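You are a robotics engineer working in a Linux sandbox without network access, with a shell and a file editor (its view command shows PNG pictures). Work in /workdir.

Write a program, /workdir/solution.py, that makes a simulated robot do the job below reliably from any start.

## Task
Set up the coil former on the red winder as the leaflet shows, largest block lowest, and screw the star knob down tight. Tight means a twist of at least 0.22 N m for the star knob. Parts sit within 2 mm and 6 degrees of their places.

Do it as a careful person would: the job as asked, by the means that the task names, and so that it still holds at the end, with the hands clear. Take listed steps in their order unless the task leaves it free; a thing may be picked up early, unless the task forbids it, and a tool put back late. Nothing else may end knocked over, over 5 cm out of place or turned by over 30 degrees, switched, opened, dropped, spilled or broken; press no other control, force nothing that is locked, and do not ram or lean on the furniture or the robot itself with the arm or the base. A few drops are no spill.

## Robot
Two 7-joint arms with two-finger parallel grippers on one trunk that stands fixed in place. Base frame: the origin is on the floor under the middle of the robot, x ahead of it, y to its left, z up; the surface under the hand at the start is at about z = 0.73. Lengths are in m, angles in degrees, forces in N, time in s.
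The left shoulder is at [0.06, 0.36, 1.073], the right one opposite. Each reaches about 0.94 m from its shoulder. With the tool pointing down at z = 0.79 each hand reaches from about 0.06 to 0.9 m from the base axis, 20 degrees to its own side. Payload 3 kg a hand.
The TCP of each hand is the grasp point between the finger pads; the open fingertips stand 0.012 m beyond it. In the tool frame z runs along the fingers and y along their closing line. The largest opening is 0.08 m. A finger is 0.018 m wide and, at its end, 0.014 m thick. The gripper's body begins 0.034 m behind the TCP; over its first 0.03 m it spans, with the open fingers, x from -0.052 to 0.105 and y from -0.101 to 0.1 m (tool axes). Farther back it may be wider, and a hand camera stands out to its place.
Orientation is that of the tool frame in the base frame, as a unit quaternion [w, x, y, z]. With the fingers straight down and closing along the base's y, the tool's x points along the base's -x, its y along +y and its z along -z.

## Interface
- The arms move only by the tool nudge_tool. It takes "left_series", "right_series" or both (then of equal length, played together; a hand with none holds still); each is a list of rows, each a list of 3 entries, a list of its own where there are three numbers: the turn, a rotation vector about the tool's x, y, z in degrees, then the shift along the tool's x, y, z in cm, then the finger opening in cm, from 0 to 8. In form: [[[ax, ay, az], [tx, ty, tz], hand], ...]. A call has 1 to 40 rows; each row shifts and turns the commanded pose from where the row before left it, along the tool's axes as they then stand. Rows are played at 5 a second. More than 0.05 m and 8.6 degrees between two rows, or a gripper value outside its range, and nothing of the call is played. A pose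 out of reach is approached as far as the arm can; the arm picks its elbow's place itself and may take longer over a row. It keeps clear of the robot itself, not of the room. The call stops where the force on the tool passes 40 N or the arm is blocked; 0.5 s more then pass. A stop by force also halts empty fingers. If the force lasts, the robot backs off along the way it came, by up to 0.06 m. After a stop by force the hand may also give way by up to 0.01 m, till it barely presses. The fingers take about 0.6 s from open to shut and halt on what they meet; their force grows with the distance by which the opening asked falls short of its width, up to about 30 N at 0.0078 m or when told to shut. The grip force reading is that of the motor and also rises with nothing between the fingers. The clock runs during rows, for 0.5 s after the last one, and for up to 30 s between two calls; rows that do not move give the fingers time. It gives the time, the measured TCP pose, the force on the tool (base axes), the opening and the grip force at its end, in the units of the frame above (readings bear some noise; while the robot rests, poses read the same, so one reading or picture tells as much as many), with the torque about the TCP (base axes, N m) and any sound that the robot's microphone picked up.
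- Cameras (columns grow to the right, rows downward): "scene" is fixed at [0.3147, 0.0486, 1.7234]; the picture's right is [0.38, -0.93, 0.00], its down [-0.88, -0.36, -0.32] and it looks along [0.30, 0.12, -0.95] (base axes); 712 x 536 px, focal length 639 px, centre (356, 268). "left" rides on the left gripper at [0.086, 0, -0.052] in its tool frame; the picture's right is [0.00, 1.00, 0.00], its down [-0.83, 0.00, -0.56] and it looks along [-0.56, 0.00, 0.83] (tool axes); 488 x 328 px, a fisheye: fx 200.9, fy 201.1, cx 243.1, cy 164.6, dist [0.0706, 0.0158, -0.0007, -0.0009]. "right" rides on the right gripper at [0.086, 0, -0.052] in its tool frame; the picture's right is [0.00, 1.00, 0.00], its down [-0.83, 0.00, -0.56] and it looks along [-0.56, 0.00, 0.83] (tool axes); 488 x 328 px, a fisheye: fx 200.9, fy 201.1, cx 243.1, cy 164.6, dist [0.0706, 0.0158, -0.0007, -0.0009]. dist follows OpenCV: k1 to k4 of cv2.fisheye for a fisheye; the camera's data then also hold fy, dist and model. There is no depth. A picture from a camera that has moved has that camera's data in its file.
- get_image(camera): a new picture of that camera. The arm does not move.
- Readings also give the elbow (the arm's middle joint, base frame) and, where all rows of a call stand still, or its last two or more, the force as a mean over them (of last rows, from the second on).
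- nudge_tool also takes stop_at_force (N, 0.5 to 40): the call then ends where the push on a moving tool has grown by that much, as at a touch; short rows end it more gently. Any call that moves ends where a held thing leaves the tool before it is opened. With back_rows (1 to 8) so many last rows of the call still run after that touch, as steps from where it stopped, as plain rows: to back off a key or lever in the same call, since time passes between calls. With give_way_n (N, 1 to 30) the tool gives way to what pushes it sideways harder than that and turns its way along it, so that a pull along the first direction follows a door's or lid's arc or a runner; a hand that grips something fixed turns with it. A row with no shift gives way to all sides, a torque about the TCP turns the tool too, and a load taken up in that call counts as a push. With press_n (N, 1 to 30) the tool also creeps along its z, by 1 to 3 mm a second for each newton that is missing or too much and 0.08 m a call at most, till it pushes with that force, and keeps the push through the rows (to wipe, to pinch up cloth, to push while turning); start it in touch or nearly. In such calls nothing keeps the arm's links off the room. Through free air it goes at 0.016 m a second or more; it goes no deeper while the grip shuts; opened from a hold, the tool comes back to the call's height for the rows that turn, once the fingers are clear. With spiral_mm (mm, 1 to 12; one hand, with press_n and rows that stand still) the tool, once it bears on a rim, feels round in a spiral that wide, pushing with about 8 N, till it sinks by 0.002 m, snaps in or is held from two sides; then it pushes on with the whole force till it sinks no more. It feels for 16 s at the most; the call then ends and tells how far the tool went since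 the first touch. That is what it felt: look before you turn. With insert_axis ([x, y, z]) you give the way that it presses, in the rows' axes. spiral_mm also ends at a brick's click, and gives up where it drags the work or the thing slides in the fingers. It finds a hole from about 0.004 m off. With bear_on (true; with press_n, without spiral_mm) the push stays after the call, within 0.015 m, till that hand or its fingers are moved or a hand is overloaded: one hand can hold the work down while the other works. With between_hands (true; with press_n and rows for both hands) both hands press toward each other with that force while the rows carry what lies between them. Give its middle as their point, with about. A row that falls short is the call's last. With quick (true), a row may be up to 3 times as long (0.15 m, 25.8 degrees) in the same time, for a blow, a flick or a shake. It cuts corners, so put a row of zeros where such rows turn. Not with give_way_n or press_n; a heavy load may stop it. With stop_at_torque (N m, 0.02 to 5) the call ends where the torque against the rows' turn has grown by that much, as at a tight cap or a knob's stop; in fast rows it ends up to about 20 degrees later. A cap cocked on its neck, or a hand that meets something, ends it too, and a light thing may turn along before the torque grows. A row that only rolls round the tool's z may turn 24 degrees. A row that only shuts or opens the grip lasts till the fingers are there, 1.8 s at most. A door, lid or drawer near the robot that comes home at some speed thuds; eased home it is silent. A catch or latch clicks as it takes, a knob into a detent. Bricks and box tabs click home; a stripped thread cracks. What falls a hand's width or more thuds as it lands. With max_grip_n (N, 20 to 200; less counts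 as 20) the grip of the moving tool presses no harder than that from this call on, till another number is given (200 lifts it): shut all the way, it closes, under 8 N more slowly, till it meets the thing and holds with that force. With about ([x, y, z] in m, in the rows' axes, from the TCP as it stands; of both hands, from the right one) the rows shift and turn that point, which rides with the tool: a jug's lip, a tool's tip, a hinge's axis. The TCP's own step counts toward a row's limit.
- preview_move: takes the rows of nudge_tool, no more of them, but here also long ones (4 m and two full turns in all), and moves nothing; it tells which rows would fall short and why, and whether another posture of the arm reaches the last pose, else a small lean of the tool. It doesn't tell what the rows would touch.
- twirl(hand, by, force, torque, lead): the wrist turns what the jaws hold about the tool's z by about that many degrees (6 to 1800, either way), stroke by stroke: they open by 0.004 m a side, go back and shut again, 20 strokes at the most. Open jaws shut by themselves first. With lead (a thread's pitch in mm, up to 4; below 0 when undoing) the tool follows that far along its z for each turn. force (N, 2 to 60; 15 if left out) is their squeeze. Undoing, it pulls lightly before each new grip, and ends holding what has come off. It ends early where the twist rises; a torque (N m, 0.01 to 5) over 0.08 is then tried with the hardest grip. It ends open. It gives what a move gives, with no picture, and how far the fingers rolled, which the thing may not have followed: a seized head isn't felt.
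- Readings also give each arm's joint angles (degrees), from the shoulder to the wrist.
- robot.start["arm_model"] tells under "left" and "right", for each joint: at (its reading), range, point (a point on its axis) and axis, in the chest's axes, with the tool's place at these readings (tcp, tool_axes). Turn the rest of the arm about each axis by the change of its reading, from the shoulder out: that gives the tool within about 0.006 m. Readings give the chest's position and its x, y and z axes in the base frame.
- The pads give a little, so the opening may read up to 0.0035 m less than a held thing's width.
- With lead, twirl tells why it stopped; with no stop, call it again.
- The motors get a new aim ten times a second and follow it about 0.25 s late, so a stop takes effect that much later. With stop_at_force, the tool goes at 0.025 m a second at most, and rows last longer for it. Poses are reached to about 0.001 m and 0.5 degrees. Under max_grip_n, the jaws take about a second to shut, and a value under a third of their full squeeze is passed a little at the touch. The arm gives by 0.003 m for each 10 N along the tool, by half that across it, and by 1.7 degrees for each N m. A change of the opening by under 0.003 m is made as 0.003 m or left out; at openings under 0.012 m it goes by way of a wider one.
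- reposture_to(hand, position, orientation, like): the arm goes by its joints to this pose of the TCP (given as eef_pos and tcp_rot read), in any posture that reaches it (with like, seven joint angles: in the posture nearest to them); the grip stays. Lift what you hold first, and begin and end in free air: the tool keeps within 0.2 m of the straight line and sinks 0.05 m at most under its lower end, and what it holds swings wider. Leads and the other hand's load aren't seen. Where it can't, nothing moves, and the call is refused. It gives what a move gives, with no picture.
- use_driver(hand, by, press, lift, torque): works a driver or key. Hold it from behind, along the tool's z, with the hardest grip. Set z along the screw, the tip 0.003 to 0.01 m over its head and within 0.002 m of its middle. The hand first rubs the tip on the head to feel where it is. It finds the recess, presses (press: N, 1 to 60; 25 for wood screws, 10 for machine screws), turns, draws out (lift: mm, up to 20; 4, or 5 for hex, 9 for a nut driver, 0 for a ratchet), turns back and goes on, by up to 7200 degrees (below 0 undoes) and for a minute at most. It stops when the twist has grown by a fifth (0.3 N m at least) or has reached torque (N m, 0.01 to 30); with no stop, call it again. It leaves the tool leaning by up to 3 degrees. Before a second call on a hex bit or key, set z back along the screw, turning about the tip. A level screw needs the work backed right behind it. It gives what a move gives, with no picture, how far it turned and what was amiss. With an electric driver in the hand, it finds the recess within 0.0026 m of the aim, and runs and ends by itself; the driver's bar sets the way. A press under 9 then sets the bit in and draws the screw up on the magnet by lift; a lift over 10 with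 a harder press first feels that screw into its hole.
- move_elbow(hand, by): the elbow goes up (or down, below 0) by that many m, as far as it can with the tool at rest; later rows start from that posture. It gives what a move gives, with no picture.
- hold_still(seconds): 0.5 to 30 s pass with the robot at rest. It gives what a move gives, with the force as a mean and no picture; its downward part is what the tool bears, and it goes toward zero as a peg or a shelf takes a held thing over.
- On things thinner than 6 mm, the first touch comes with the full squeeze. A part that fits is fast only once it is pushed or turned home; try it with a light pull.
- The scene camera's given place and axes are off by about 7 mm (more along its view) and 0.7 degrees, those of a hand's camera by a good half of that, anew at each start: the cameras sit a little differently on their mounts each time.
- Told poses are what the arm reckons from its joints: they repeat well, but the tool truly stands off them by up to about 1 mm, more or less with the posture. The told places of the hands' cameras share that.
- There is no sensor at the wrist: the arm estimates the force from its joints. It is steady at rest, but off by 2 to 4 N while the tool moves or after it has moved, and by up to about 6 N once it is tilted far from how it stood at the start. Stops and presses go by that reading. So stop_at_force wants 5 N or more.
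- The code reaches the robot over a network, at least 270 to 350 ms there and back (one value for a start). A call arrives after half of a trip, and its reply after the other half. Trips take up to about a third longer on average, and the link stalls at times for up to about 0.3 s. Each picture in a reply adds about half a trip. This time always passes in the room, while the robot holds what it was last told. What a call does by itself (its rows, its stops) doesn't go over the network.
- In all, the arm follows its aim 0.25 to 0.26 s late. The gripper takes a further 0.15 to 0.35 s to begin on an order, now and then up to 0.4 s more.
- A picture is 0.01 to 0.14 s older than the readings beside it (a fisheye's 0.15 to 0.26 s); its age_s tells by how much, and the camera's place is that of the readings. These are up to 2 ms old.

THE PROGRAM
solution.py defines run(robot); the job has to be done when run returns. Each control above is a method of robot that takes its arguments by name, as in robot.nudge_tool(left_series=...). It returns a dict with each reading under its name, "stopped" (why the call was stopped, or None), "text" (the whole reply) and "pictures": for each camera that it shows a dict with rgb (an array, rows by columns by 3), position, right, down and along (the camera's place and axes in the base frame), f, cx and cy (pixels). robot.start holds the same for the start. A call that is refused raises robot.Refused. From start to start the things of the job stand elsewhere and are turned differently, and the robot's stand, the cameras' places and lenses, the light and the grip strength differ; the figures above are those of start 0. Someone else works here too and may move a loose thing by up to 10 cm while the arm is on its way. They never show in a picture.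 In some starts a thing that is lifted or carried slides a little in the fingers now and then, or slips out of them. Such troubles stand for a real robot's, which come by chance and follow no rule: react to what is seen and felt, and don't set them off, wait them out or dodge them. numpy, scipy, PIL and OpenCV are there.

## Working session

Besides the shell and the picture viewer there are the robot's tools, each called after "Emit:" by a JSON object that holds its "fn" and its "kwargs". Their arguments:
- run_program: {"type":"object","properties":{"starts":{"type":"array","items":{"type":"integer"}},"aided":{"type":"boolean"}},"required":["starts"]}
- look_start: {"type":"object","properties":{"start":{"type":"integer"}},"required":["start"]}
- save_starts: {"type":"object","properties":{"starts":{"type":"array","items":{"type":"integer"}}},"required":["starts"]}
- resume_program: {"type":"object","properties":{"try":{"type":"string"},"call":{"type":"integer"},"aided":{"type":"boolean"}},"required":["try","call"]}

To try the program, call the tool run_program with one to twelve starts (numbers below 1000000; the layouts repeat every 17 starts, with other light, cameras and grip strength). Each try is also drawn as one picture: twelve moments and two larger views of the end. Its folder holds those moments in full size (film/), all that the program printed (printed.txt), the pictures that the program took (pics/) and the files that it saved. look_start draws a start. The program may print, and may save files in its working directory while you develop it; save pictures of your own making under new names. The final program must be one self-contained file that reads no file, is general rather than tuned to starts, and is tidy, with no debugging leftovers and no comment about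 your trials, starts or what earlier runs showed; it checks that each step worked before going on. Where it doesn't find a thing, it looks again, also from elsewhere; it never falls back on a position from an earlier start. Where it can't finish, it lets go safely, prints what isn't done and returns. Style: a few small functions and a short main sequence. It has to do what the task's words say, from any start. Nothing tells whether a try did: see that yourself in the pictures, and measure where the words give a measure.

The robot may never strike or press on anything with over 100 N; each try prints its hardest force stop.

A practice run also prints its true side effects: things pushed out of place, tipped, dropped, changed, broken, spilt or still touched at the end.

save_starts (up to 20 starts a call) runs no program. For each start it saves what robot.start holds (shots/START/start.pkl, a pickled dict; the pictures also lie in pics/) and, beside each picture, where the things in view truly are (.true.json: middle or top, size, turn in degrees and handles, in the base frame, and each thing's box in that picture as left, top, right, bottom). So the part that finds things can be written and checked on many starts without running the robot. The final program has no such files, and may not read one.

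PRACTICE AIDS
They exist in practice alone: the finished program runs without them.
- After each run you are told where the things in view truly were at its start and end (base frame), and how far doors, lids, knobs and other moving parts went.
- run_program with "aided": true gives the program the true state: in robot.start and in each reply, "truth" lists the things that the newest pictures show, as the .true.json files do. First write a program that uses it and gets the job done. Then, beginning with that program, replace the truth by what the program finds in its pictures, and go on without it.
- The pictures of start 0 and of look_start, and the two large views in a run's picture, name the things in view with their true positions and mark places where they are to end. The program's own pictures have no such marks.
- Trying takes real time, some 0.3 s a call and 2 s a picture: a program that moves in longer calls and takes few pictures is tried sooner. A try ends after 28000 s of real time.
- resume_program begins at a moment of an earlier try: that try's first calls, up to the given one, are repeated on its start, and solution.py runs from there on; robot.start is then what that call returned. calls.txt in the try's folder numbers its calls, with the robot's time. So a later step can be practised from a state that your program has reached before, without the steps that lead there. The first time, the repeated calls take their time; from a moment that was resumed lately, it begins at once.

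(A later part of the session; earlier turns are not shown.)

Emit:
{"fn": "run_program", "kwargs": {"starts": [37,38,39,40,41,43,44,45,46,47,49,50]}}

```text
start 37: the program ran to its end; ended at 662 s after 212 calls; force stops 0; side effects: none; picture: runs/016_start37/film.png
truly, at the start (base frame, m): large former block middle [0.63, 0.104, 0.738], turned -8.0 degrees; divider plate middle [0.69, 0.41, 0.746], turned -90.0 degrees; medium former block middle [0.861, 0.101, 0.738], turned 24.0 degrees; divider plate middle [0.785, 0.407, 0.746], turned -91.0 degrees; small former block middle [0.529, -0.01, 0.738], turned -64.0 degrees; cheek plate middle [0.874, 0.411, 0.747], turned -93.0 degrees; star knob middle [0.622, 0.196, 0.741], turned 120.0 degrees
truly, at the end (base frame, m): large former block middle [0.73, 0.22, 0.81], turned -90.0 degrees; divider plate middle [0.73, 0.22, 0.84], turned -90.0 degrees; medium former block middle [0.73, 0.22, 0.83], turned -90.0 degrees; divider plate middle [0.73, 0.22, 0.82], turned -90.0 degrees; small former block middle [0.73, 0.22, 0.85], turned -90.0 degrees; cheek plate middle [0.73, 0.22, 0.861], turned -90.0 degrees; star knob middle [0.73, 0.22, 0.875], turned -32.0 degrees
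The star knob is tight at about 0.40 N m.
calls 212 real 877 cpu 36

start 38: the program ran to its end; ended at 828 s after 278 calls; force stops 0; side effects: none; picture: runs/016_start38/film.png
truly, at the start (base frame, m): large former block middle [0.564, 0.251, 0.738], turned 38.0 degrees; divider plate middle [0.64, 0.41, 0.746], turned -90.0 degrees; medium former block middle [0.66, 0.06, 0.738], turned 14.0 degrees; divider plate middle [0.721, 0.416, 0.746], turned -89.0 degrees; small former block middle [0.756, -0.136, 0.738], turned 70.0 degrees; cheek plate middle [0.82, 0.418, 0.747], turned -76.0 degrees; star knob middle [0.794, 0.084, 0.741], turned -160.0 degrees
truly, at the end (base frame, m): large former block middle [0.68, 0.22, 0.81], turned -91.0 degrees; divider plate middle [0.68, 0.22, 0.82], turned -91.0 degrees; medium former block middle [0.68, 0.22, 0.83], turned 89.0 degrees; divider plate middle [0.68, 0.22, 0.84], turned -91.0 degrees; small former block middle [0.68, 0.22, 0.85], turned 90.0 degrees; cheek plate middle [0.68, 0.22, 0.861], turned -91.0 degrees; star knob middle [0.68, 0.22, 0.875], turned 137.0 degrees
The star knob is tight at about 0.58 N m.
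calls 278 real 975 cpu 55

start 39: the program ran to its end; ended at 710 s after 289 calls; force stops 0; side effects: none; picture: runs/016_start39/film.png
truly, at the start (base frame, m): large former block middle [0.675, -0.056, 0.738], turned -107.0 degrees; divider plate middle [0.59, 0.31, 0.746], turned -90.0 degrees; medium former block middle [0.502, 0.076, 0.738], turned 2.0 degrees; divider plate middle [0.686, 0.312, 0.746], turned -88.0 degrees; small former block middle [0.657, -0.21, 0.738], turned 116.0 degrees; cheek plate middle [0.77, 0.31, 0.747], turned -90.0 degrees; star knob middle [0.747, 0.083, 0.742], turned -71.0 degrees
truly, at the end (base frame, m): large former block middle [0.63, 0.12, 0.81], turned -90.0 degrees; divider plate middle [0.63, 0.12, 0.82], turned -90.0 degrees; medium former block middle [0.63, 0.12, 0.83], turned -90.0 degrees; divider plate middle [0.63, 0.12, 0.84], turned -90.0 degrees; small former block middle [0.63, 0.12, 0.85], turned 90.0 degrees; cheek plate middle [0.63, 0.12, 0.861], turned -90.0 degrees; star knob middle [0.561, -0.077, 0.748], turned -56.0 degrees
Trying again: the cheek plate is not properly in the hand.
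Trying again: stopped in row 5 (left hand): the held thing left the tool; the commanded pose is now the measured one.
Trying again: the star knob is no longer where it was.
Not done: the star knob is nowhere to be seen. Not on the winder: star knob.
calls 289 real 813 cpu 71

start 40: the program ran to its end; ended at 776 s after 273 calls; force stops 0; side effects: none; picture: runs/016_start40/film.png
truly, at the start (base frame, m): large former block middle [0.735, -0.005, 0.738], turned 108.0 degrees; divider plate middle [0.59, 0.21, 0.746], turned -90.0 degrees; medium former block middle [0.46, 0.07, 0.738], turned 42.0 degrees; divider plate middle [0.68, 0.21, 0.746], turned -90.0 degrees; small former block middle [0.543, -0.136, 0.738], turned 32.0 degrees; cheek plate middle [0.771, 0.217, 0.747], turned -91.0 degrees; star knob middle [0.755, 0.111, 0.741], turned 108.0 degrees
truly, at the end (base frame, m): large former block middle [0.63, 0.02, 0.81], turned 90.0 degrees; divider plate middle [0.63, 0.02, 0.82], turned -90.0 degrees; medium former block middle [0.63, 0.02, 0.83], turned 90.0 degrees; divider plate middle [0.63, 0.02, 0.84], turned -90.0 degrees; small former block middle [0.63, 0.02, 0.85], turned 90.0 degrees; cheek plate middle [0.63, 0.02, 0.861], turned -90.0 degrees; star knob middle [0.63, 0.02, 0.875], turned 72.0 degrees
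Trying again: the star knob is not properly in the hand.
Trying again: the star knob has been moved.
The star knob is tight at about 0.56 N m.
calls 273 real 869 cpu 57

start 41: the program ran to its end; ended at 629 s after 216 calls; force stops 0; side effects: none; picture: runs/016_start41/film.png
truly, at the start (base frame, m): large former block middle [0.779, 0.272, 0.738], turned -171.0 degrees; divider plate middle [0.59, 0.46, 0.746], turned -90.0 degrees; medium former block middle [0.677, 0.135, 0.738], turned 39.0 degrees; divider plate middle [0.68, 0.46, 0.746], turned -90.0 degrees; small former block middle [0.774, 0.022, 0.738], turned -65.0 degrees; cheek plate middle [0.764, 0.469, 0.747], turned -90.0 degrees; star knob middle [0.646, 0.025, 0.741], turned -68.0 degrees
truly, at the end (base frame, m): large former block middle [0.63, 0.27, 0.81], turned 89.0 degrees; divider plate middle [0.63, 0.271, 0.82], turned -90.0 degrees; medium former block middle [0.63, 0.27, 0.83], turned 90.0 degrees; divider plate middle [0.63, 0.27, 0.84], turned -90.0 degrees; small former block middle [0.63, 0.271, 0.85], turned -91.0 degrees; cheek plate middle [0.63, 0.271, 0.861], turned -90.0 degrees; star knob middle [0.63, 0.27, 0.875], turned -146.0 degrees
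Trying again: the small block is not properly in the hand.
The star knob is tight at about 0.33 N m.
calls 216 real 781 cpu 37

start 43: the program ran to its end; ended at 667 s after 222 calls; force stops 0; side effects: none; picture: runs/016_start43/film.png
truly, at the start (base frame, m): large former block middle [0.611, -0.209, 0.738], turned -77.0 degrees; divider plate middle [0.59, 0.31, 0.746], turned -90.0 degrees; medium former block middle [0.746, 0.057, 0.738], turned 113.0 degrees; divider plate middle [0.689, 0.315, 0.746], turned -91.0 degrees; small former block middle [0.688, -0.061, 0.738], turned 126.0 degrees; cheek plate middle [0.77, 0.31, 0.747], turned -90.0 degrees; star knob middle [0.477, 0.01, 0.741], turned -178.0 degrees
truly, at the end (base frame, m): large former block middle [0.63, 0.12, 0.81], turned -90.0 degrees; divider plate middle [0.63, 0.12, 0.82], turned -90.0 degrees; medium former block middle [0.63, 0.12, 0.83], turned 90.0 degrees; divider plate middle [0.63, 0.12, 0.84], turned -90.0 degrees; small former block middle [0.63, 0.12, 0.85], turned 90.0 degrees; cheek plate middle [0.63, 0.12, 0.861], turned -90.0 degrees; star knob middle [0.63, 0.12, 0.875], turned 91.0 degrees
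The star knob is tight at about 0.48 N m.
calls 222 real 894 cpu 42

start 44: the program ran to its end; ended at 753 s after 269 calls; force stops 0; side effects: none; picture: runs/016_start44/film.png
truly, at the start (base frame, m): large former block middle [0.607, -0.15, 0.738], turned 144.0 degrees; divider plate middle [0.695, 0.414, 0.746], turned -96.0 degrees; medium former block middle [0.771, -0.015, 0.738], turned 68.0 degrees; divider plate middle [0.778, 0.416, 0.746], turned -92.0 degrees; small former block middle [0.726, 0.085, 0.738], turned -142.0 degrees; cheek plate middle [0.865, 0.405, 0.747], turned -92.0 degrees; star knob middle [0.665, -0.043, 0.741], turned -73.0 degrees
truly, at the end (base frame, m): large former block middle [0.73, 0.22, 0.81], turned 90.0 degrees; divider plate middle [0.73, 0.22, 0.84], turned -90.0 degrees; medium former block middle [0.73, 0.22, 0.83], turned 90.0 degrees; divider plate middle [0.73, 0.22, 0.82], turned -90.0 degrees; small former block middle [0.73, 0.22, 0.85], turned -91.0 degrees; cheek plate middle [0.73, 0.22, 0.861], turned -90.0 degrees; star knob middle [0.73, 0.22, 0.875], turned -138.0 degrees
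The star knob is tight at about 0.30 N m.
calls 269 real 918 cpu 38

start 45: the program ran to its end; ended at 851 s after 284 calls; force stops 0; side effects: none; picture: runs/016_start45/film.png
truly, at the start (base frame, m): large former block middle [0.662, -0.031, 0.738], turned -7.0 degrees; divider plate middle [0.64, 0.31, 0.746], turned -90.0 degrees; medium former block middle [0.544, 0.234, 0.738], turned -62.0 degrees; divider plate middle [0.733, 0.314, 0.746], turned -91.0 degrees; small former block middle [0.762, -0.159, 0.738], turned -1.0 degrees; cheek plate middle [0.821, 0.309, 0.747], turned -85.0 degrees; star knob middle [0.799, 0.101, 0.741], turned -92.0 degrees
truly, at the end (base frame, m): large former block middle [0.68, 0.12, 0.81], turned -90.0 degrees; divider plate middle [0.68, 0.12, 0.82], turned -90.0 degrees; medium former block middle [0.68, 0.12, 0.83], turned -90.0 degrees; divider plate middle [0.68, 0.12, 0.84], turned -90.0 degrees; small former block middle [0.68, 0.12, 0.85], turned -91.0 degrees; cheek plate middle [0.68, 0.12, 0.861], turned -91.0 degrees; star knob middle [0.68, 0.12, 0.875], turned -150.0 degrees
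Trying again: the star knob is not properly in the hand.
The star knob is tight at about 0.38 N m.
calls 284 real 966 cpu 62

start 46: the program ran to its end; ended at 625 s after 196 calls; force stops 0; side effects: none; picture: runs/016_start46/film.png
truly, at the start (base frame, m): large former block middle [0.806, 0.085, 0.738], turned -165.0 degrees; divider plate middle [0.643, 0.369, 0.746], turned -89.0 degrees; medium former block middle [0.586, 0.049, 0.738], turned -51.0 degrees; divider plate middle [0.722, 0.362, 0.746], turned -86.0 degrees; small former block middle [0.538, -0.143, 0.738], turned 37.0 degrees; cheek plate middle [0.813, 0.36, 0.747], turned -87.0 degrees; star knob middle [0.581, 0.153, 0.741], turned -149.0 degrees
truly, at the end (base frame, m): large former block middle [0.68, 0.17, 0.81], turned 90.0 degrees; divider plate middle [0.68, 0.17, 0.84], turned -90.0 degrees; medium former block middle [0.68, 0.17, 0.83], turned -90.0 degrees; divider plate middle [0.68, 0.17, 0.82], turned -90.0 degrees; small former block middle [0.68, 0.17, 0.85], turned 90.0 degrees; cheek plate middle [0.68, 0.17, 0.861], turned -90.0 degrees; star knob middle [0.68, 0.17, 0.875], turned 77.0 degrees
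The star knob is tight at about 0.49 N m.
calls 196 real 744 cpu 36

start 47: the program ran to its end; ended at 723 s after 248 calls; force stops 0; side effects: none; picture: runs/016_start47/film.png
truly, at the start (base frame, m): large former block middle [0.495, -0.282, 0.738], turned -56.0 degrees; divider plate middle [0.638, 0.26, 0.746], turned -92.0 degrees; medium former block middle [0.683, -0.034, 0.738], turned -152.0 degrees; divider plate middle [0.723, 0.261, 0.746], turned -91.0 degrees; small former block middle [0.634, -0.176, 0.738], turned -6.0 degrees; cheek plate middle [0.821, 0.255, 0.747], turned -86.0 degrees; star knob middle [0.589, -0.039, 0.741], turned 61.0 degrees
truly, at the end (base frame, m): large former block middle [0.68, 0.07, 0.81], turned -90.0 degrees; divider plate middle [0.68, 0.07, 0.82], turned -90.0 degrees; medium former block middle [0.68, 0.07, 0.83], turned -90.0 degrees; divider plate middle [0.68, 0.07, 0.84], turned -90.0 degrees; small former block middle [0.68, 0.07, 0.85], turned -90.0 degrees; cheek plate middle [0.68, 0.07, 0.861], turned -90.0 degrees; star knob middle [0.68, 0.07, 0.875], turned -79.0 degrees
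Trying again: the large block is not properly in the hand.
The star knob is tight at about 0.44 N m.
calls 248 real 849 cpu 41

start 49: the program ran to its end; ended at 736 s after 236 calls; force stops 0; side effects: none; picture: runs/016_start49/film.png
truly, at the start (base frame, m): large former block middle [0.599, 0.049, 0.738], turned -83.0 degrees; divider plate middle [0.594, 0.365, 0.746], turned -89.0 degrees; medium former block middle [0.452, 0.19, 0.738], turned -11.0 degrees; divider plate middle [0.691, 0.363, 0.746], turned -92.0 degrees; small former block middle [0.812, -0.099, 0.738], turned 178.0 degrees; cheek plate middle [0.775, 0.367, 0.747], turned -93.0 degrees; star knob middle [0.701, -0.022, 0.741], turned 0.0 degrees
truly, at the end (base frame, m): large former block middle [0.63, 0.17, 0.81], turned -90.0 degrees; divider plate middle [0.63, 0.17, 0.84], turned -90.0 degrees; medium former block middle [0.63, 0.17, 0.83], turned -90.0 degrees; divider plate middle [0.63, 0.17, 0.82], turned -90.0 degrees; small former block middle [0.63, 0.17, 0.85], turned 90.0 degrees; cheek plate middle [0.63, 0.17, 0.861], turned -91.0 degrees; star knob middle [0.63, 0.17, 0.875], turned -74.0 degrees
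The star knob is tight at about 0.59 N m.
calls 236 real 870 cpu 43

start 50: the program ran to its end; ended at 732 s after 347 calls; force stops 0; side effects: none; picture: runs/016_start50/film.png
truly, at the start (base frame, m): large former block middle [0.759, 0.099, 0.738], turned 6.0 degrees; divider plate middle [0.59, 0.31, 0.746], turned -90.0 degrees; medium former block middle [0.599, -0.264, 0.738], turned -90.0 degrees; divider plate middle [0.688, 0.301, 0.746], turned -87.0 degrees; small former block middle [0.511, -0.074, 0.738], turned 125.0 degrees; cheek plate middle [0.77, 0.31, 0.747], turned -90.0 degrees; star knob middle [0.705, -0.077, 0.741], turned -173.0 degrees
truly, at the end (base frame, m): large former block middle [0.63, 0.12, 0.81], turned 89.0 degrees; divider plate middle [0.63, 0.12, 0.82], turned -91.0 degrees; medium former block middle [0.63, 0.12, 0.83], turned -91.0 degrees; divider plate middle [0.63, 0.12, 0.84], turned -90.0 degrees; small former block middle [0.63, 0.121, 0.85], turned 90.0 degrees; cheek plate middle [0.63, 0.121, 0.861], turned -90.0 degrees; star knob middle [0.419, 0.11, 0.741], turned -161.0 degrees
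Trying again: the medium block is not properly in the hand.
Trying again: the star knob is not properly in the hand.
Trying again: the star knob is not properly in the hand.
Trying again: the star knob is not properly in the hand.
Trying again: the star knob is not properly in the hand.
Trying again: the star knob is not properly in the hand.
Trying again: the star knob is not properly in the hand.
Trying again: the star knob is not properly in the hand.
Trying again: the star knob is not properly in the hand.
Not done: the star knob could not be put on. Not on the winder: star knob.
calls 347 real 774 cpu 48
```

```bash
cd /workdir/dev; ls; ls ../runs | tail -30; wc -l p*.py; cat build.sh shim.py
```

```text
base.py
build.sh
cases.pkl
collect.py
det.pkl
geo.py
m1.png
m2.png
m3.png
mkresume.py
mont.py
mounts.pkl
off.py
p1_vision.py
p2_hand.py
p3_bench.py
p4_plan.py
p5_steps.py
replay.py
resume.py
scenes.pkl
shim.py
show.py
t1.py
t10.py
t11.py
t12.py
t13.py
t14.py
t15.py
t16.py
t17.py
t18.py
t19.py
t2.py
t3.py
t4.py
t5.py
t6.py
t7.py
t8.py
t9.py
truth.py
011_start21
011_start22
011_start23
011_start24
011_start25
012_start26
012_start27
012_start28
012_start29
012_start30
012_start31
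012_start32
012_start33
013_start34
014_start35
014_start36
014_start42
015_start42
016_start37
016_start38
016_start39
016_start40
016_start41
016_start43
016_start44
016_start45
016_start46
016_start47
016_start49
016_start50
  463 p1_vision.py
   76 p2_hand.py
  111 p3_bench.py
  104 p4_plan.py
  245 p5_steps.py
  999 total
#!/bin/bash
# dev build: with logging;  "build.sh final": tidy file without debug lines
cd /workdir/dev
if [ "$1" = final ]; then cat p[1-9]_*.py | grep -v '^ *debug(' > ../solution.py; else cat p[1-9]_*.py $1 shim.py > ../solution.py; fi
python3 -m py_compile ../solution.py && wc -l ../solution.py


# ---- development logging
import pickle as _pickle, time as _time, traceback as _tb
_run = run
class _Log:
    def __init__(s, r): s.r = r; s.start = r.start; s.Refused = r.Refused; s.f = open('log2.pkl', 'wb'); s.n = 0; s.put(('start', {}, r.start))
    def put(s, x): _pickle.dump(x, s.f); s.f.flush()
    def __getattr__(s, name):
        def call(**kw):
            s.n += 1; _N[0] = s.n
            try: out = getattr(s.r, name)(**kw)
            except s.Refused as e:
                s.put((name, kw, str(e))); print('REFUSED', name, e); raise
            s.put((name, kw, out))
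            if out.get('stopped') or out.get('sound'): debug(f'   t={out.get("time")} {name}:', (out.get('stopped') or '')[:110], out.get('sound') or '')
            return out
        return call
def run(robot):
    t = _time.time(); log = _Log(robot)
    try: _run(log)
    except Exception: print(_tb.format_exc())
    print('calls', log.n, 'real', round(_time.time() - t), 'cpu', round(_time.process_time()))

def debug(*a):
    def f(x):
        if isinstance(x, np.ndarray) and x.shape == (4, 4): return f"({x[0,3]*1000:.1f} {x[1,3]*1000:.1f} {x[2,3]*1000:.1f} y{yaw_of(x):.1f} t{tilt_of(x):.1f})"
        if isinstance(x, np.ndarray): return '[' + ' '.join(f'{v:.3g}' for v in x.round(3)) + ']'
        return f'{x:.3g}' if isinstance(x, (float, np.floating)) else str(x)
    with open('debug.txt', 'a') as o: o.write(f'{_N[0]} ' + ' '.join(map(f, a)) + '\n')
_N = [0]
_print = print
def print(*a): debug('PRINT', *a); _print(*a)
```

```bash
cd /workdir/dev; cat p1_vision.py
```

```text
"""Stacks the coil former on the red winder and screws the star knob tight.

Things are found by fitting their shapes to the hand cameras' pictures. Poses
are 4 x 4 matrices in the base frame; lengths are in m and angles in degrees.
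"""
from collections import namedtuple
from contextlib import suppress
from functools import lru_cache
from itertools import product
from operator import itemgetter

import cv2
import numpy as np
from numpy.linalg import inv, norm
from scipy.spatial.transform import Rotation

TABLE_ABOUT = 0.73
RACK, FACEPLATE, PIN_TOP, STUD_TOP = 0.014, 0.072, 0.132, 0.146  # over the table
TRAVEL = STUD_TOP + 0.05  # height of the TCP at which a load clears everything
FINGERTIP, WIDEST = 0.0126, 0.08
STRETCH = 0.703  # from shoulder to wrist, with the elbow still bent
SPIRAL_TRAVEL = 0.08
THREAD_MM = 1.25
TIGHT_NM, AIM_NM = 0.22, 0.4
SURE = 0.71
LOOKOUTS = [(0.5, 0.35), (0.5, 0.1), (0.48, -0.12), (0.7, -0.15), (0.7, 0.45), (0.35, -0.3)]

# How far a pose may be from its guess: shifts and turns in the thing's own axes.
LYING = np.array([0.005, 0.005, 0.0003, 0.3, 0.3, 8])
LEANING = np.array([0.02, 0.008, 0.008, 2, 4, 4])
HELD = np.array([0.005, 0.002, 0.003, 3, 6, 6])
THREADED = np.array([0.001, 0.001, 0.003, 1.5, 1.5, 6])
BOLTED = np.array([0.01, 0.01, 0.01, 0.02, 0.02, 5])
MOUNTED = np.array([0.004, 0.004, 0.004, 0.5, 0.5, 0.5])

first = itemgetter(0)


class Unfinished(Exception):
    """The job cannot be taken any further."""


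class Setback(Exception):
    """A step went wrong, and can be tried again after a fresh look."""


# ---------------------------------------------------------------- geometry

def frame(place=(0, 0, 0), turn=(0, 0, 0)):
    """Pose, or stack of poses, from a place and a rotation vector."""
    place, turn = np.broadcast_arrays(np.array(place, float), np.array(turn, float))
    pose = np.tile(np.eye(4), place.shape[:-1] + (1, 1))
    pose[..., :3, :3] = Rotation.from_rotvec(turn.copy(), degrees=True).as_matrix()
    pose[..., :3, 3] = place
    return pose


def spin(x=0, y=0, z=0):
    return frame(turn=(x, y, z))


def shift(x=0, y=0, z=0):
    return frame((x, y, z))


def turn_of(pose):
    return Rotation.from_matrix(pose[:3, :3]).as_rotvec(degrees=True)


def yaw_of(pose):
    return np.degrees(np.arctan2(pose[1, 0], pose[0, 0]))


def tilt_of(pose):
    return np.degrees(np.arccos(np.clip(pose[2, 2], -1, 1)))


def apart(a, b):
    return norm(a[:3, 3] - b[:3, 3])


def placed(pose, points):
    return points @ np.swapaxes(pose[..., :3, :3], -1, -2) + pose[..., None, :3, 3]


STILL, DOWN = np.eye(4), spin(y=180)


def at_height(pose, z):
    return shift(z=z - pose[2, 3]) @ pose


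def tool_at(place, yaw=0, pitch=0, roll=0):
    """Tool pose with the fingers down; pitch raises the hand's camera."""
    return frame(place, (0, 0, yaw)) @ DOWN @ spin(y=pitch) @ spin(x=roll)


Slab = namedtuple("Slab", "length width low high x y radius", defaults=(0, 0, 0))


def gap(solids, points, rising=True):
    """Least distance of points from the (slabs, pose); with rising, on their way up as well."""
    least = 1.0
    for slabs, pose in solids:
        x, y, z = placed(inv(pose), points).T
        for s in slabs:
            dx, dy = abs(x - s.x) - s.length / 2 + s.radius, abs(y - s.y) - s.width / 2 + s.radius
            side = np.where((dx > 0) & (dy > 0), np.sqrt(dx * dx + dy * dy), np.maximum(dx, dy)) - s.radius
            over = z - s.high if rising else np.maximum(z - s.high, s.low - z)
            least = min(least, np.maximum(side, over).min())
    return least


def hidden(solids, points, eye):
    """Which points have one of the (slabs, pose) between them and the eye."""
    out = np.zeros(len(points), bool)
    for slabs, pose in solids:
        local = placed(inv(pose), points).T
        way = placed(inv(pose), eye[None]).T - local + 1e-9
        for s in slabs:
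            a = (np.c_[[s.x - s.length / 2, s.y - s.width / 2, s.low]] - local) / way
            b = (np.c_[[s.x + s.length / 2, s.y + s.width / 2, s.high]] - local) / way
            enter, leave = np.minimum(a, b).max(0), np.maximum(a, b).min(0)
            out |= (enter > 1e-3) & (enter < np.minimum(leave, 1))
    return out


# ------------------------------------------------------------------ shapes

def stadium(length, width):
    angle = np.radians(np.linspace(-90, 90, 9))
    end = np.c_[length - width + width * np.cos(angle), width * np.sin(angle)] / 2
    return np.r_[end, -end]


def rectangle(length, width):
    return np.array([[1, -1], [1, 1], [-1, 1], [-1, -1]]) * [length / 2, width / 2]


def circle(radius, centre=(0, 0), lobes=0.0, corners=12):
    angle = np.arange(corners) * 2 * np.pi / corners
    radii = radius / np.cos(np.pi / corners) + lobes * np.cos(5 * angle)
    return np.c_[radii * np.cos(angle), radii * np.sin(angle)] + centre


def rim(outline, z, wall=0.0, spacing=0.005):
    """Edge samples: point, outward normal, and height of the wall's other rim."""
    rows = []
    for a, b in zip(outline, np.roll(outline, -1, 0)):
        count, (dx, dy) = int(norm(b - a) / spacing) + 1, (b - a) / norm(b - a)
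        rows += [[*(a + (b - a) * (i + 0.5) / count), z, dy, -dx, 0, wall] for i in range(count)]
    return np.array(rows)


def prism(outline, low, high):
    return np.r_[rim(outline, high, low - high), rim(outline, low, high - low)]


def colour_probes(outline, low, high, margin, count=30):
    """Points just inside an outline and, to go with each, points just outside its two rims."""
    ring = rim(outline, 0)
    ring = ring[np.linspace(0, len(ring), count, endpoint=False).astype(int)]
    return [ring[:, :3] + out * margin * ring[:, 3:6] + [0, 0, z]
            for out, z in ((-1, low), (-1, high), (1, low), (1, high))]


class Shape:
    """A thing's colour, visible edges and bulk, in its own axes."""

    def __init__(self, name, colour, outline, low, high, slabs, details=(), probes=None):
        self.name, self.colour, self.slabs, self.top = name, colour, slabs, high
        self.length, self.width = np.ptp(outline, axis=0).tolist()
        self.bottom = min(s.low for s in slabs)
        self.hull = prism(outline, self.bottom, max(s.high for s in slabs))[:, :3]
        self.edges = np.vstack([prism(outline, low, high), *details])
        self.probes = np.vstack(probes or colour_probes(outline, low, high, max(0.002, self.width / 30)))


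def knob_probes():
    """The knob is black between its brass bush and its outline."""
    bush, black = (rim(circle(radius, corners=30), 0.0115)[:, :3] for radius in (0.0054, 0.0115))
    *_, low, high = colour_probes(circle(0.017, lobes=0.002, corners=30), -0.0115, 0.0105, 0.0025)
    low[::3] = high[::3] = bush[::3]
    return [black, black, low, high]


def holed_part(name, colour, length, width, height):
    top = height / 2
    holes = [rim(circle(r, (x, 0)), top) for x, r in ((-0.024, 0.0036), (0, 0.0045), (0.024, 0.0036))]
    slab = Slab(length, width, -top, top, radius=width / 2)
    return Shape(name, colour, stadium(length, width), -top, top, [slab], holes)


STACK = [holed_part("large block", "wood", 0.112, 0.044, 0.016),
         holed_part("first divider", "brown", 0.128, 0.058, 0.004),
         holed_part("medium block", "wood", 0.094, 0.036, 0.016),
         holed_part("second divider", "brown", 0.128, 0.058, 0.004),
         holed_part("small block", "wood", 0.076, 0.028, 0.016),
         holed_part("cheek plate", "pale", 0.128, 0.058, 0.006)]
KNOB = Shape("star knob", "black", circle(0.017, lobes=0.002, corners=40), -0.0005, 0.0095,
             [Slab(0.034, 0.034, -0.0005, 0.0115, radius=0.013), Slab(0.02, 0.02, -0.0115, 0, radius=0.01)],
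             [prism(circle(0.01), -0.0115, -0.002), rim(circle(0.007, corners=24), 0.0115),
              rim(circle(0.004, corners=16), 0.0115)], knob_probes())
WINDER = Shape("winder", "pale", stadium(0.128, 0.058), FACEPLATE - 0.006, FACEPLATE,
               [Slab(0.124, 0.104, 0, 0.008), Slab(0.088, 0.072, 0, 0.06),  # base, housing
                Slab(0.114, 0.094, 0, 0.0125),  # bolt heads
                Slab(0.128, 0.058, FACEPLATE - 0.006, FACEPLATE, radius=0.029),
                Slab(0.056, 0.01, FACEPLATE, PIN_TOP), Slab(0.012, 0.012, FACEPLATE, STUD_TOP),
                Slab(0.008, 0.03, 0.035, 0.043, 0, 0.05),  # crank: shaft, arm, handle
                Slab(0.058, 0.008, 0.024, 0.043, 0.025, 0.062),
                Slab(0.016, 0.042, 0.019, 0.036, 0.052, 0.083)],
               [prism(rectangle(0.1238, 0.104), 0.0015, 0.008),
                *(rim(circle(0.00485, bolt), 0.0129) for bolt in rectangle(0.104, 0.084))])
LEAFLET = Shape("leaflet", "pale", rectangle(0.42, 0.3), -0.001, 0,
                [Slab(0.44, 0.32, -0.002, 0.008)])


def resting_poses(shape):
    """The ways a thing can rest over a point of the table."""
    if shape is LEAFLET:
        return [shift(z=0.007) @ spin(x=60) @ shift(y=shape.width / 2)]
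    flat = shift(z=-shape.bottom)
    return [flat] if shape is WINDER else [flat, shift(z=RACK) @ flat]


def hand_slabs(opening):
    """The gripper in tool axes; its camera sees the first five slabs."""
    fingers = [slab for side in (1, -1) for slab in (
        Slab(0.019, 0.014, -0.012, FINGERTIP, 0, side * (opening / 2 + 0.007)),
        Slab(0.021, 0.024, -0.034, -0.008, 0, side * (opening / 2 + 0.016)))]
    return fingers + [Slab(0.042, 0.206, -0.06, -0.034), Slab(0.064, 0.208, -0.15, -0.06),
                      Slab(0.11, 0.11, -0.28, -0.1), Slab(0.026, 0.08, -0.115, -0.055, -0.04),
                      Slab(0.05, 0.016, -0.115, -0.06, 0.055), Slab(0.04, 0.03, -0.085, -0.037, 0.092)]


@lru_cache
def hand_points(opening):
    points = []
    for s in hand_slabs(opening):
        spans = [(s.x - s.length / 2, s.x + s.length / 2), (s.y - s.width / 2, s.y + s.width / 2),
                 (s.low, s.high)]
        spacing = 0.009 if s.high > -0.05 else 0.02
        grid = np.array(list(product(*(np.linspace(a, b, int((b - a) / spacing) + 2) for a, b in spans))))
        points.append(grid[((grid == grid.min(0)) | (grid == grid.max(0))).any(1)])
    return np.vstack(points)


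# ------------------------------------------------------------------ vision

def colour_masks(rgb):
    """Sorts pixels by their colour relative to the green mat."""
    logs = np.log(cv2.GaussianBlur(rgb, (0, 0), 0.7) + 8)
    tones = np.dstack([logs[..., 0] - logs[..., 1], logs[..., 2] - logs[..., 1], logs.mean(2)])
    lit = cv2.blur(tones, (7, 7))[tones[..., 2] > 4]
    redness = lit[:, 0] + lit[:, 1] / 2
    tones -= np.median(lit[redness < np.percentile(redness, 30)], axis=0)
    contrast = norm(tones[..., :2], axis=2)
    red, blue, light = np.moveaxis(tones - [0.115, 0.055, 0], 2, 0)  # from grey
    hue = np.degrees(np.arctan2(-blue, red))
    green = (red < -0.055) | ((red < -0.03) & (blue < -0.03))
    dull = green | (np.hypot(red, blue) < 0.12)
    vivid = ~dull & (contrast > 0.55 * cv2.dilate(contrast, np.ones((5, 5))))
    shade = cv2.blur(light * green, (41, 41)) / (cv2.blur(1.0 * green, (41, 41)) + 0.05)
    return {"mat": green, "pale": dull & ~green & (light > -0.55),
            "black": dull & (light - shade < np.minimum(1.5 * (red + blue) - 0.1, -0.2)),
            "red": vivid & (abs(hue) < 9), "brown": vivid & (hue > 9) & (hue < 43),
            "wood": vivid & (hue > 43) & (hue < 100)}


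class View:
    """A hand camera's picture, with the state of that hand."""

    def __init__(self, picture, mount, tool, opening):
        self.rgb = picture["rgb"].astype(np.float32)
        self.masks = colour_masks(self.rgb)
        self.mount, self.tool = mount, tool
        self.hand = (hand_slabs(opening)[:5], tool)
        axes = Rotation.from_matrix(np.c_[picture["right"], picture["down"], picture["along"]])
        self.told = frame(picture["position"], axes.as_rotvec(degrees=True))
        self.focal = np.array([picture["f"], picture["fy"]])
        self.centre = np.array([picture["cx"], picture["cy"]])
        self.lens = [*picture["dist"][::-1], 1]

    @property
    def camera(self):
        return self.told @ self.mount

    def pixels(self, points, correction=np.eye(4)):
        local = placed(inv(self.camera @ correction), points)
        side = np.hypot(local[..., :1], local[..., 1:2]) + 1e-12
        angle = np.minimum(np.arctan2(side, local[..., 2:]), 1.6)
        return local[..., :2] / side * angle * np.polyval(self.lens, angle ** 2) * self.focal + self.centre

    def points(self, pixels, z):
        """Where the pixels' rays come down to the height z."""
        flat = (pixels - self.centre) / self.focal + 1e-9
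        side, angles = norm(flat, axis=1, keepdims=True), np.linspace(0, 1.5, 200)
        angle = np.interp(side, angles * np.polyval(self.lens, angles ** 2), angles)
        rays = np.c_[flat / side * np.sin(angle), np.cos(angle)] @ self.camera[:3, :3].T
        return self.camera[:3, 3] + rays * abs(self.camera[2, 3] - z) / np.maximum(-rays[:, 2:], 0.05)

    def covers(self, pixels):
        off = pixels - self.centre
        return (abs(off[..., 1]) < self.rgb.shape[0] / 2 - 5) & (norm(off, axis=-1) < 0.475 * self.rgb.shape[1])

    def share(self, colour, points):
        """The share of the points that show that colour."""
        return read(np.float32(self.masks[colour]), self.pixels(points)[None]).mean()

    def patch(self, colour, z):
        """Area and place, at the height z, of the largest patch of that colour."""
        *_, stats, middles = cv2.connectedComponentsWithStats(cv2.erode(np.uint8(self.masks[colour]), None))
        stats[0] = 0
        return max(zip(stats[:, cv2.CC_STAT_AREA], self.points(middles, z)), key=first)

    def evidence(self, colour, solids, z):
        """Per pixel: 1 for that colour, -1 for another, 0 where the height z is out of sight."""
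        grid = np.dstack(np.meshgrid(*(np.arange(1.5, n, 4) for n in self.rgb.shape[1::-1])))
        blocked = hidden([self.hand, *solids], self.points(grid.reshape(-1, 2), z), self.camera[:3, 3])
        clear = np.float32(self.covers(grid) & ~blocked.reshape(grid.shape[:2]))
        return (cv2.resize(clear, self.rgb.shape[1::-1]) > 0.9) * np.float32(2 * self.masks[colour] - 1)


def read(image, pixels, mode=cv2.INTER_LINEAR):
    return cv2.remap(image, np.float32(pixels), None, mode)


def match(shape, poses, sights):
    """How well the shape at each pose fits the colours in (view, evidence); 1 at best."""
    total = seen = 0
    for view, evidence in sights:
        values = read(evidence, view.pixels(placed(poses, shape.probes))).reshape(len(poses), 2, 2, -1)
        inside, outside = values.min(2).swapaxes(0, 1)
        weight = abs(inside * outside) > 0
        total, seen = total + (weight * (inside - outside)).mean(1) / 2, seen + weight.mean(1)
    return total / np.maximum(seen, 0.6)


def climb(shape, guesses, spread, sights):
    """Random local search, from the best of the guesses, for the best colour match."""
    guess = guesses[match(shape, guesses, sights).argmax()]
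    random, best = np.random.default_rng(0), np.zeros((1, 6))
    for scale in (1, 1, 0.7, 0.5, 0.35, 0.2, 0.1):
        trials = np.r_[best, np.resize(best, (320, 6)) + random.normal(size=(320, 6)) * scale]
        poses = guess @ frame(*np.hsplit(trials * spread, 2))
        order = np.argsort(0.003 * (trials ** 2).sum(1) - match(shape, poses, sights))
        best = trials[order[:8]]
    return poses[order[0]]


Edges = namedtuple("Edges", "local found across strength vagueness")


def find_edges(view, shape, pose, solids, reach):
    """Pairs the visible edge samples with the picture's edges within reach of them."""
    eye = view.camera[:3, 3]
    local, outward, wall = shape.edges[:, :3], shape.edges[:, 3:6], shape.edges[:, 6]
    sight = placed(inv(pose), eye[None]) - local
    wall_seen = (wall != 0) & ((sight * outward).sum(1) > 0)
    pixels, ahead, twin = (view.pixels(placed(pose, local + step)) for step in (
        0, 1e-4 * np.cross([0, 0, 1], outward), np.outer(wall, [0, 0, 1])))
    across = (ahead - pixels)[:, ::-1] * [1, -1] / norm(ahead - pixels, axis=1, keepdims=True)
    # Two rims that are too close to tell apart count as one vague edge between them.
    between = abs(((twin - pixels) * across).sum(1))
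    merged = wall_seen & (between < 3.5)
    local = local + np.outer(merged * wall / 2, [0, 0, 1])
    pixels = view.pixels(placed(pose, local))
    seen = (wall_seen | ((sight[:, 2] > 0) == (wall <= 0))) & view.covers(pixels)
    seen &= ~hidden([view.hand, (shape.slabs, pose), *solids], placed(pose, local), eye)

    span = max(reach * view.focal[0] / norm(sight, axis=1).mean(), 1.2 + reach * 600)
    steps = np.arange(-span - 1, span + 1, 0.25)
    profile = read(view.rgb, pixels[:, None] + across[:, None] * steps[:, None], cv2.INTER_CUBIC)
    slope, steps = norm(profile[:, 4:] - profile[:, :-4], axis=2), steps[3:-3]
    before, here, after = slope[:, :-2], slope[:, 1:-1], slope[:, 2:]
    peaks = here * (here >= before) * (here > after)
    best = np.arange(len(peaks)), (peaks * np.exp(-(steps / span) ** 2)).argmax(1)
    finer = (before - after)[best] / ((before - 2 * here + after)[best] - 1e-6) / 8
    found = pixels + across * (steps[best[1]] + finer.clip(-0.2, 0.2))[:, None]
    strength, vagueness = ((peaks[best] - 4) / 20).clip(0, 1), 0.3 + merged * between / 3
    return Edges(*(values[seen] for values in (local, found, across, strength, vagueness)))


def fit(shape, guess, pose, spread, views, solids, calibrate=False):
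    """Fits the shape's edges, and with calibrate the camera's place on its mount as well.

    Returns the pose and the share of the visible edges that the pictures bear out.
    """
    def misses(x):
        moved, correction = guess @ frame(x[:, :3], x[:, 3:6]), frame(x[:, 6:9], x[:, 9:])
        return np.hstack([((view.pixels(placed(moved, e.local), correction) - e.found) * e.across).sum(2)
                          for view, e in zip(views, edges)])

    scale, off = np.r_[spread, MOUNTED * calibrate] + 1e-12, inv(guess) @ pose
    x = np.r_[off[:3, 3], turn_of(off), np.zeros(6)]
    for reach in (0.003, 0.002, 0.001, 0.0005, 0.0005):
        edges = [find_edges(view, shape, pose, solids, reach) for view in views]
        *_, strength, vagueness = map(np.concatenate, zip(*edges))
        for _ in range(3):
            miss, *nudged = misses(x + 0.01 * np.r_[np.zeros((1, 12)), np.diag(scale)]) / vagueness
            trust = strength / np.hypot(1, miss / (1 + 1000 * reach))
            slopes = (nudged - miss) / 0.01 * trust
            x -= scale * np.linalg.solve(slopes @ slopes.T + 9 * np.eye(12), slopes @ (miss * trust) + 9 * x / scale)
        pose = guess @ frame(x[:3], x[3:6])
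        views[0].mount[:], x[6:] = views[0].mount @ frame(x[6:9], x[9:]), 0
    return pose, np.exp(-(miss[strength > 0] / 2.5) ** 2).sum() / max(len(miss), 20)


def showing(shape, pose, sights):
    """The three nearest sights in which the shape at that pose would show."""
    shares = [abs(read(evidence, view.pixels(placed(pose, shape.probes))[None])).mean() for view, evidence in sights]
    plain = [sight for sight, share in zip(sights, shares) if share > (0.2 if shape is LEAFLET else 0.45)]
    return sorted(plain, key=lambda sight: apart(sight[0].camera, pose))[:3]


def locate(shape, guess, spread, sights, solids, tries=1):
    """The shape's best pose near the guess, as (score, pose); the right thing scores over SURE."""
    random, fits = np.random.default_rng(0), []
    start = climb(shape, guess[None], spread, sights)
    for _ in range(tries):
        pose, support = fit(shape, guess, start, spread, [view for view, _ in sights], solids)
        fits.append(((2 * support + match(shape, pose[None], sights)[0]) / 3, pose))
        start = climb(shape, max(fits, key=first)[1][None] @ frame(*np.split(random.normal(0, spread / 3), 2)),
                      spread / 3, sights)
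    return max(fits, key=first)


def candidates(shape, sight, table):
    """The few best resting poses of the shape anywhere in a (view, evidence)."""
    view, evidence = sight
    dense = cv2.blur(np.float32(evidence > 0), (5, 5)) > (0.3 if shape is KNOB else 0.6)
    cell = 0.02 if shape is LEAFLET else 0.006
    yaws = np.arange(0, 72, 18) if shape is KNOB else np.arange(-180, 0, 12)
    for rest in resting_poses(shape):
        spots = view.points(np.argwhere(dense)[:, ::-1], table + rest[2, 3] + shape.top)[:, :2]
        spots = spots[(norm(spots - view.camera[:2, 3], axis=1) < 0.75) & (abs(spots[:, 1]) < 0.65)]
        spots = np.unique(np.round(spots / cell), axis=0)[:30000] * cell
        if len(spots):
            places = frame(np.c_[spots, np.full(len(spots), table)])
            places = places[np.argsort(-match(shape, places @ spin(z=-90) @ rest, [sight]))[:1000]]
            poses = np.concatenate([places @ spin(z=yaw) @ rest for yaw in yaws])
            scores = match(shape, poses, [sight])
            for _ in range(3):
                if scores.max() > 0.35:
                    yield scores.max(), poses[scores.argmax()]
                    scores[norm(poses[:, :3, 3] - poses[scores.argmax(), :3, 3], axis=1) < shape.width] = 0


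def calibrate(shape, spot, spread, views, solids):
    """From views all round a thing near the spot, fits the camera's place and the thing's pose."""
    sights = [(view, view.evidence(shape.colour, solids, spot[2] + shape.top)) for view in views]
    near, mount = np.arange(-0.06, 0.06, 0.008), views[0].mount
    mount[:] = STILL
    places = frame([spot + [x, y, 0] for x, y in product(near, near)])
    pose = climb(shape, np.concatenate([places @ spin(z=yaw) for yaw in range(-180, 0, 12)]), spread, sights)
    # A camera off its place sees the thing displaced, in a direction that turns with the hand.
    seeming = np.hstack([climb(shape, pose[None], LYING, [sight])[:2, 3] for sight in sights])
    effects = np.vstack([np.c_[np.eye(2), -view.camera[:2, :3]] for view in views])
    pose[:2, 3], mount[:3, 3] = np.split(np.linalg.lstsq(effects, seeming, rcond=0.2)[0], [2])
    pose = climb(shape, pose[None], spread / 3, sights)
    for _ in range(2):
        pose, support = fit(shape, at_height(pose, spot[2]), pose, spread, views, solids, calibrate=True)
    return pose, support
```

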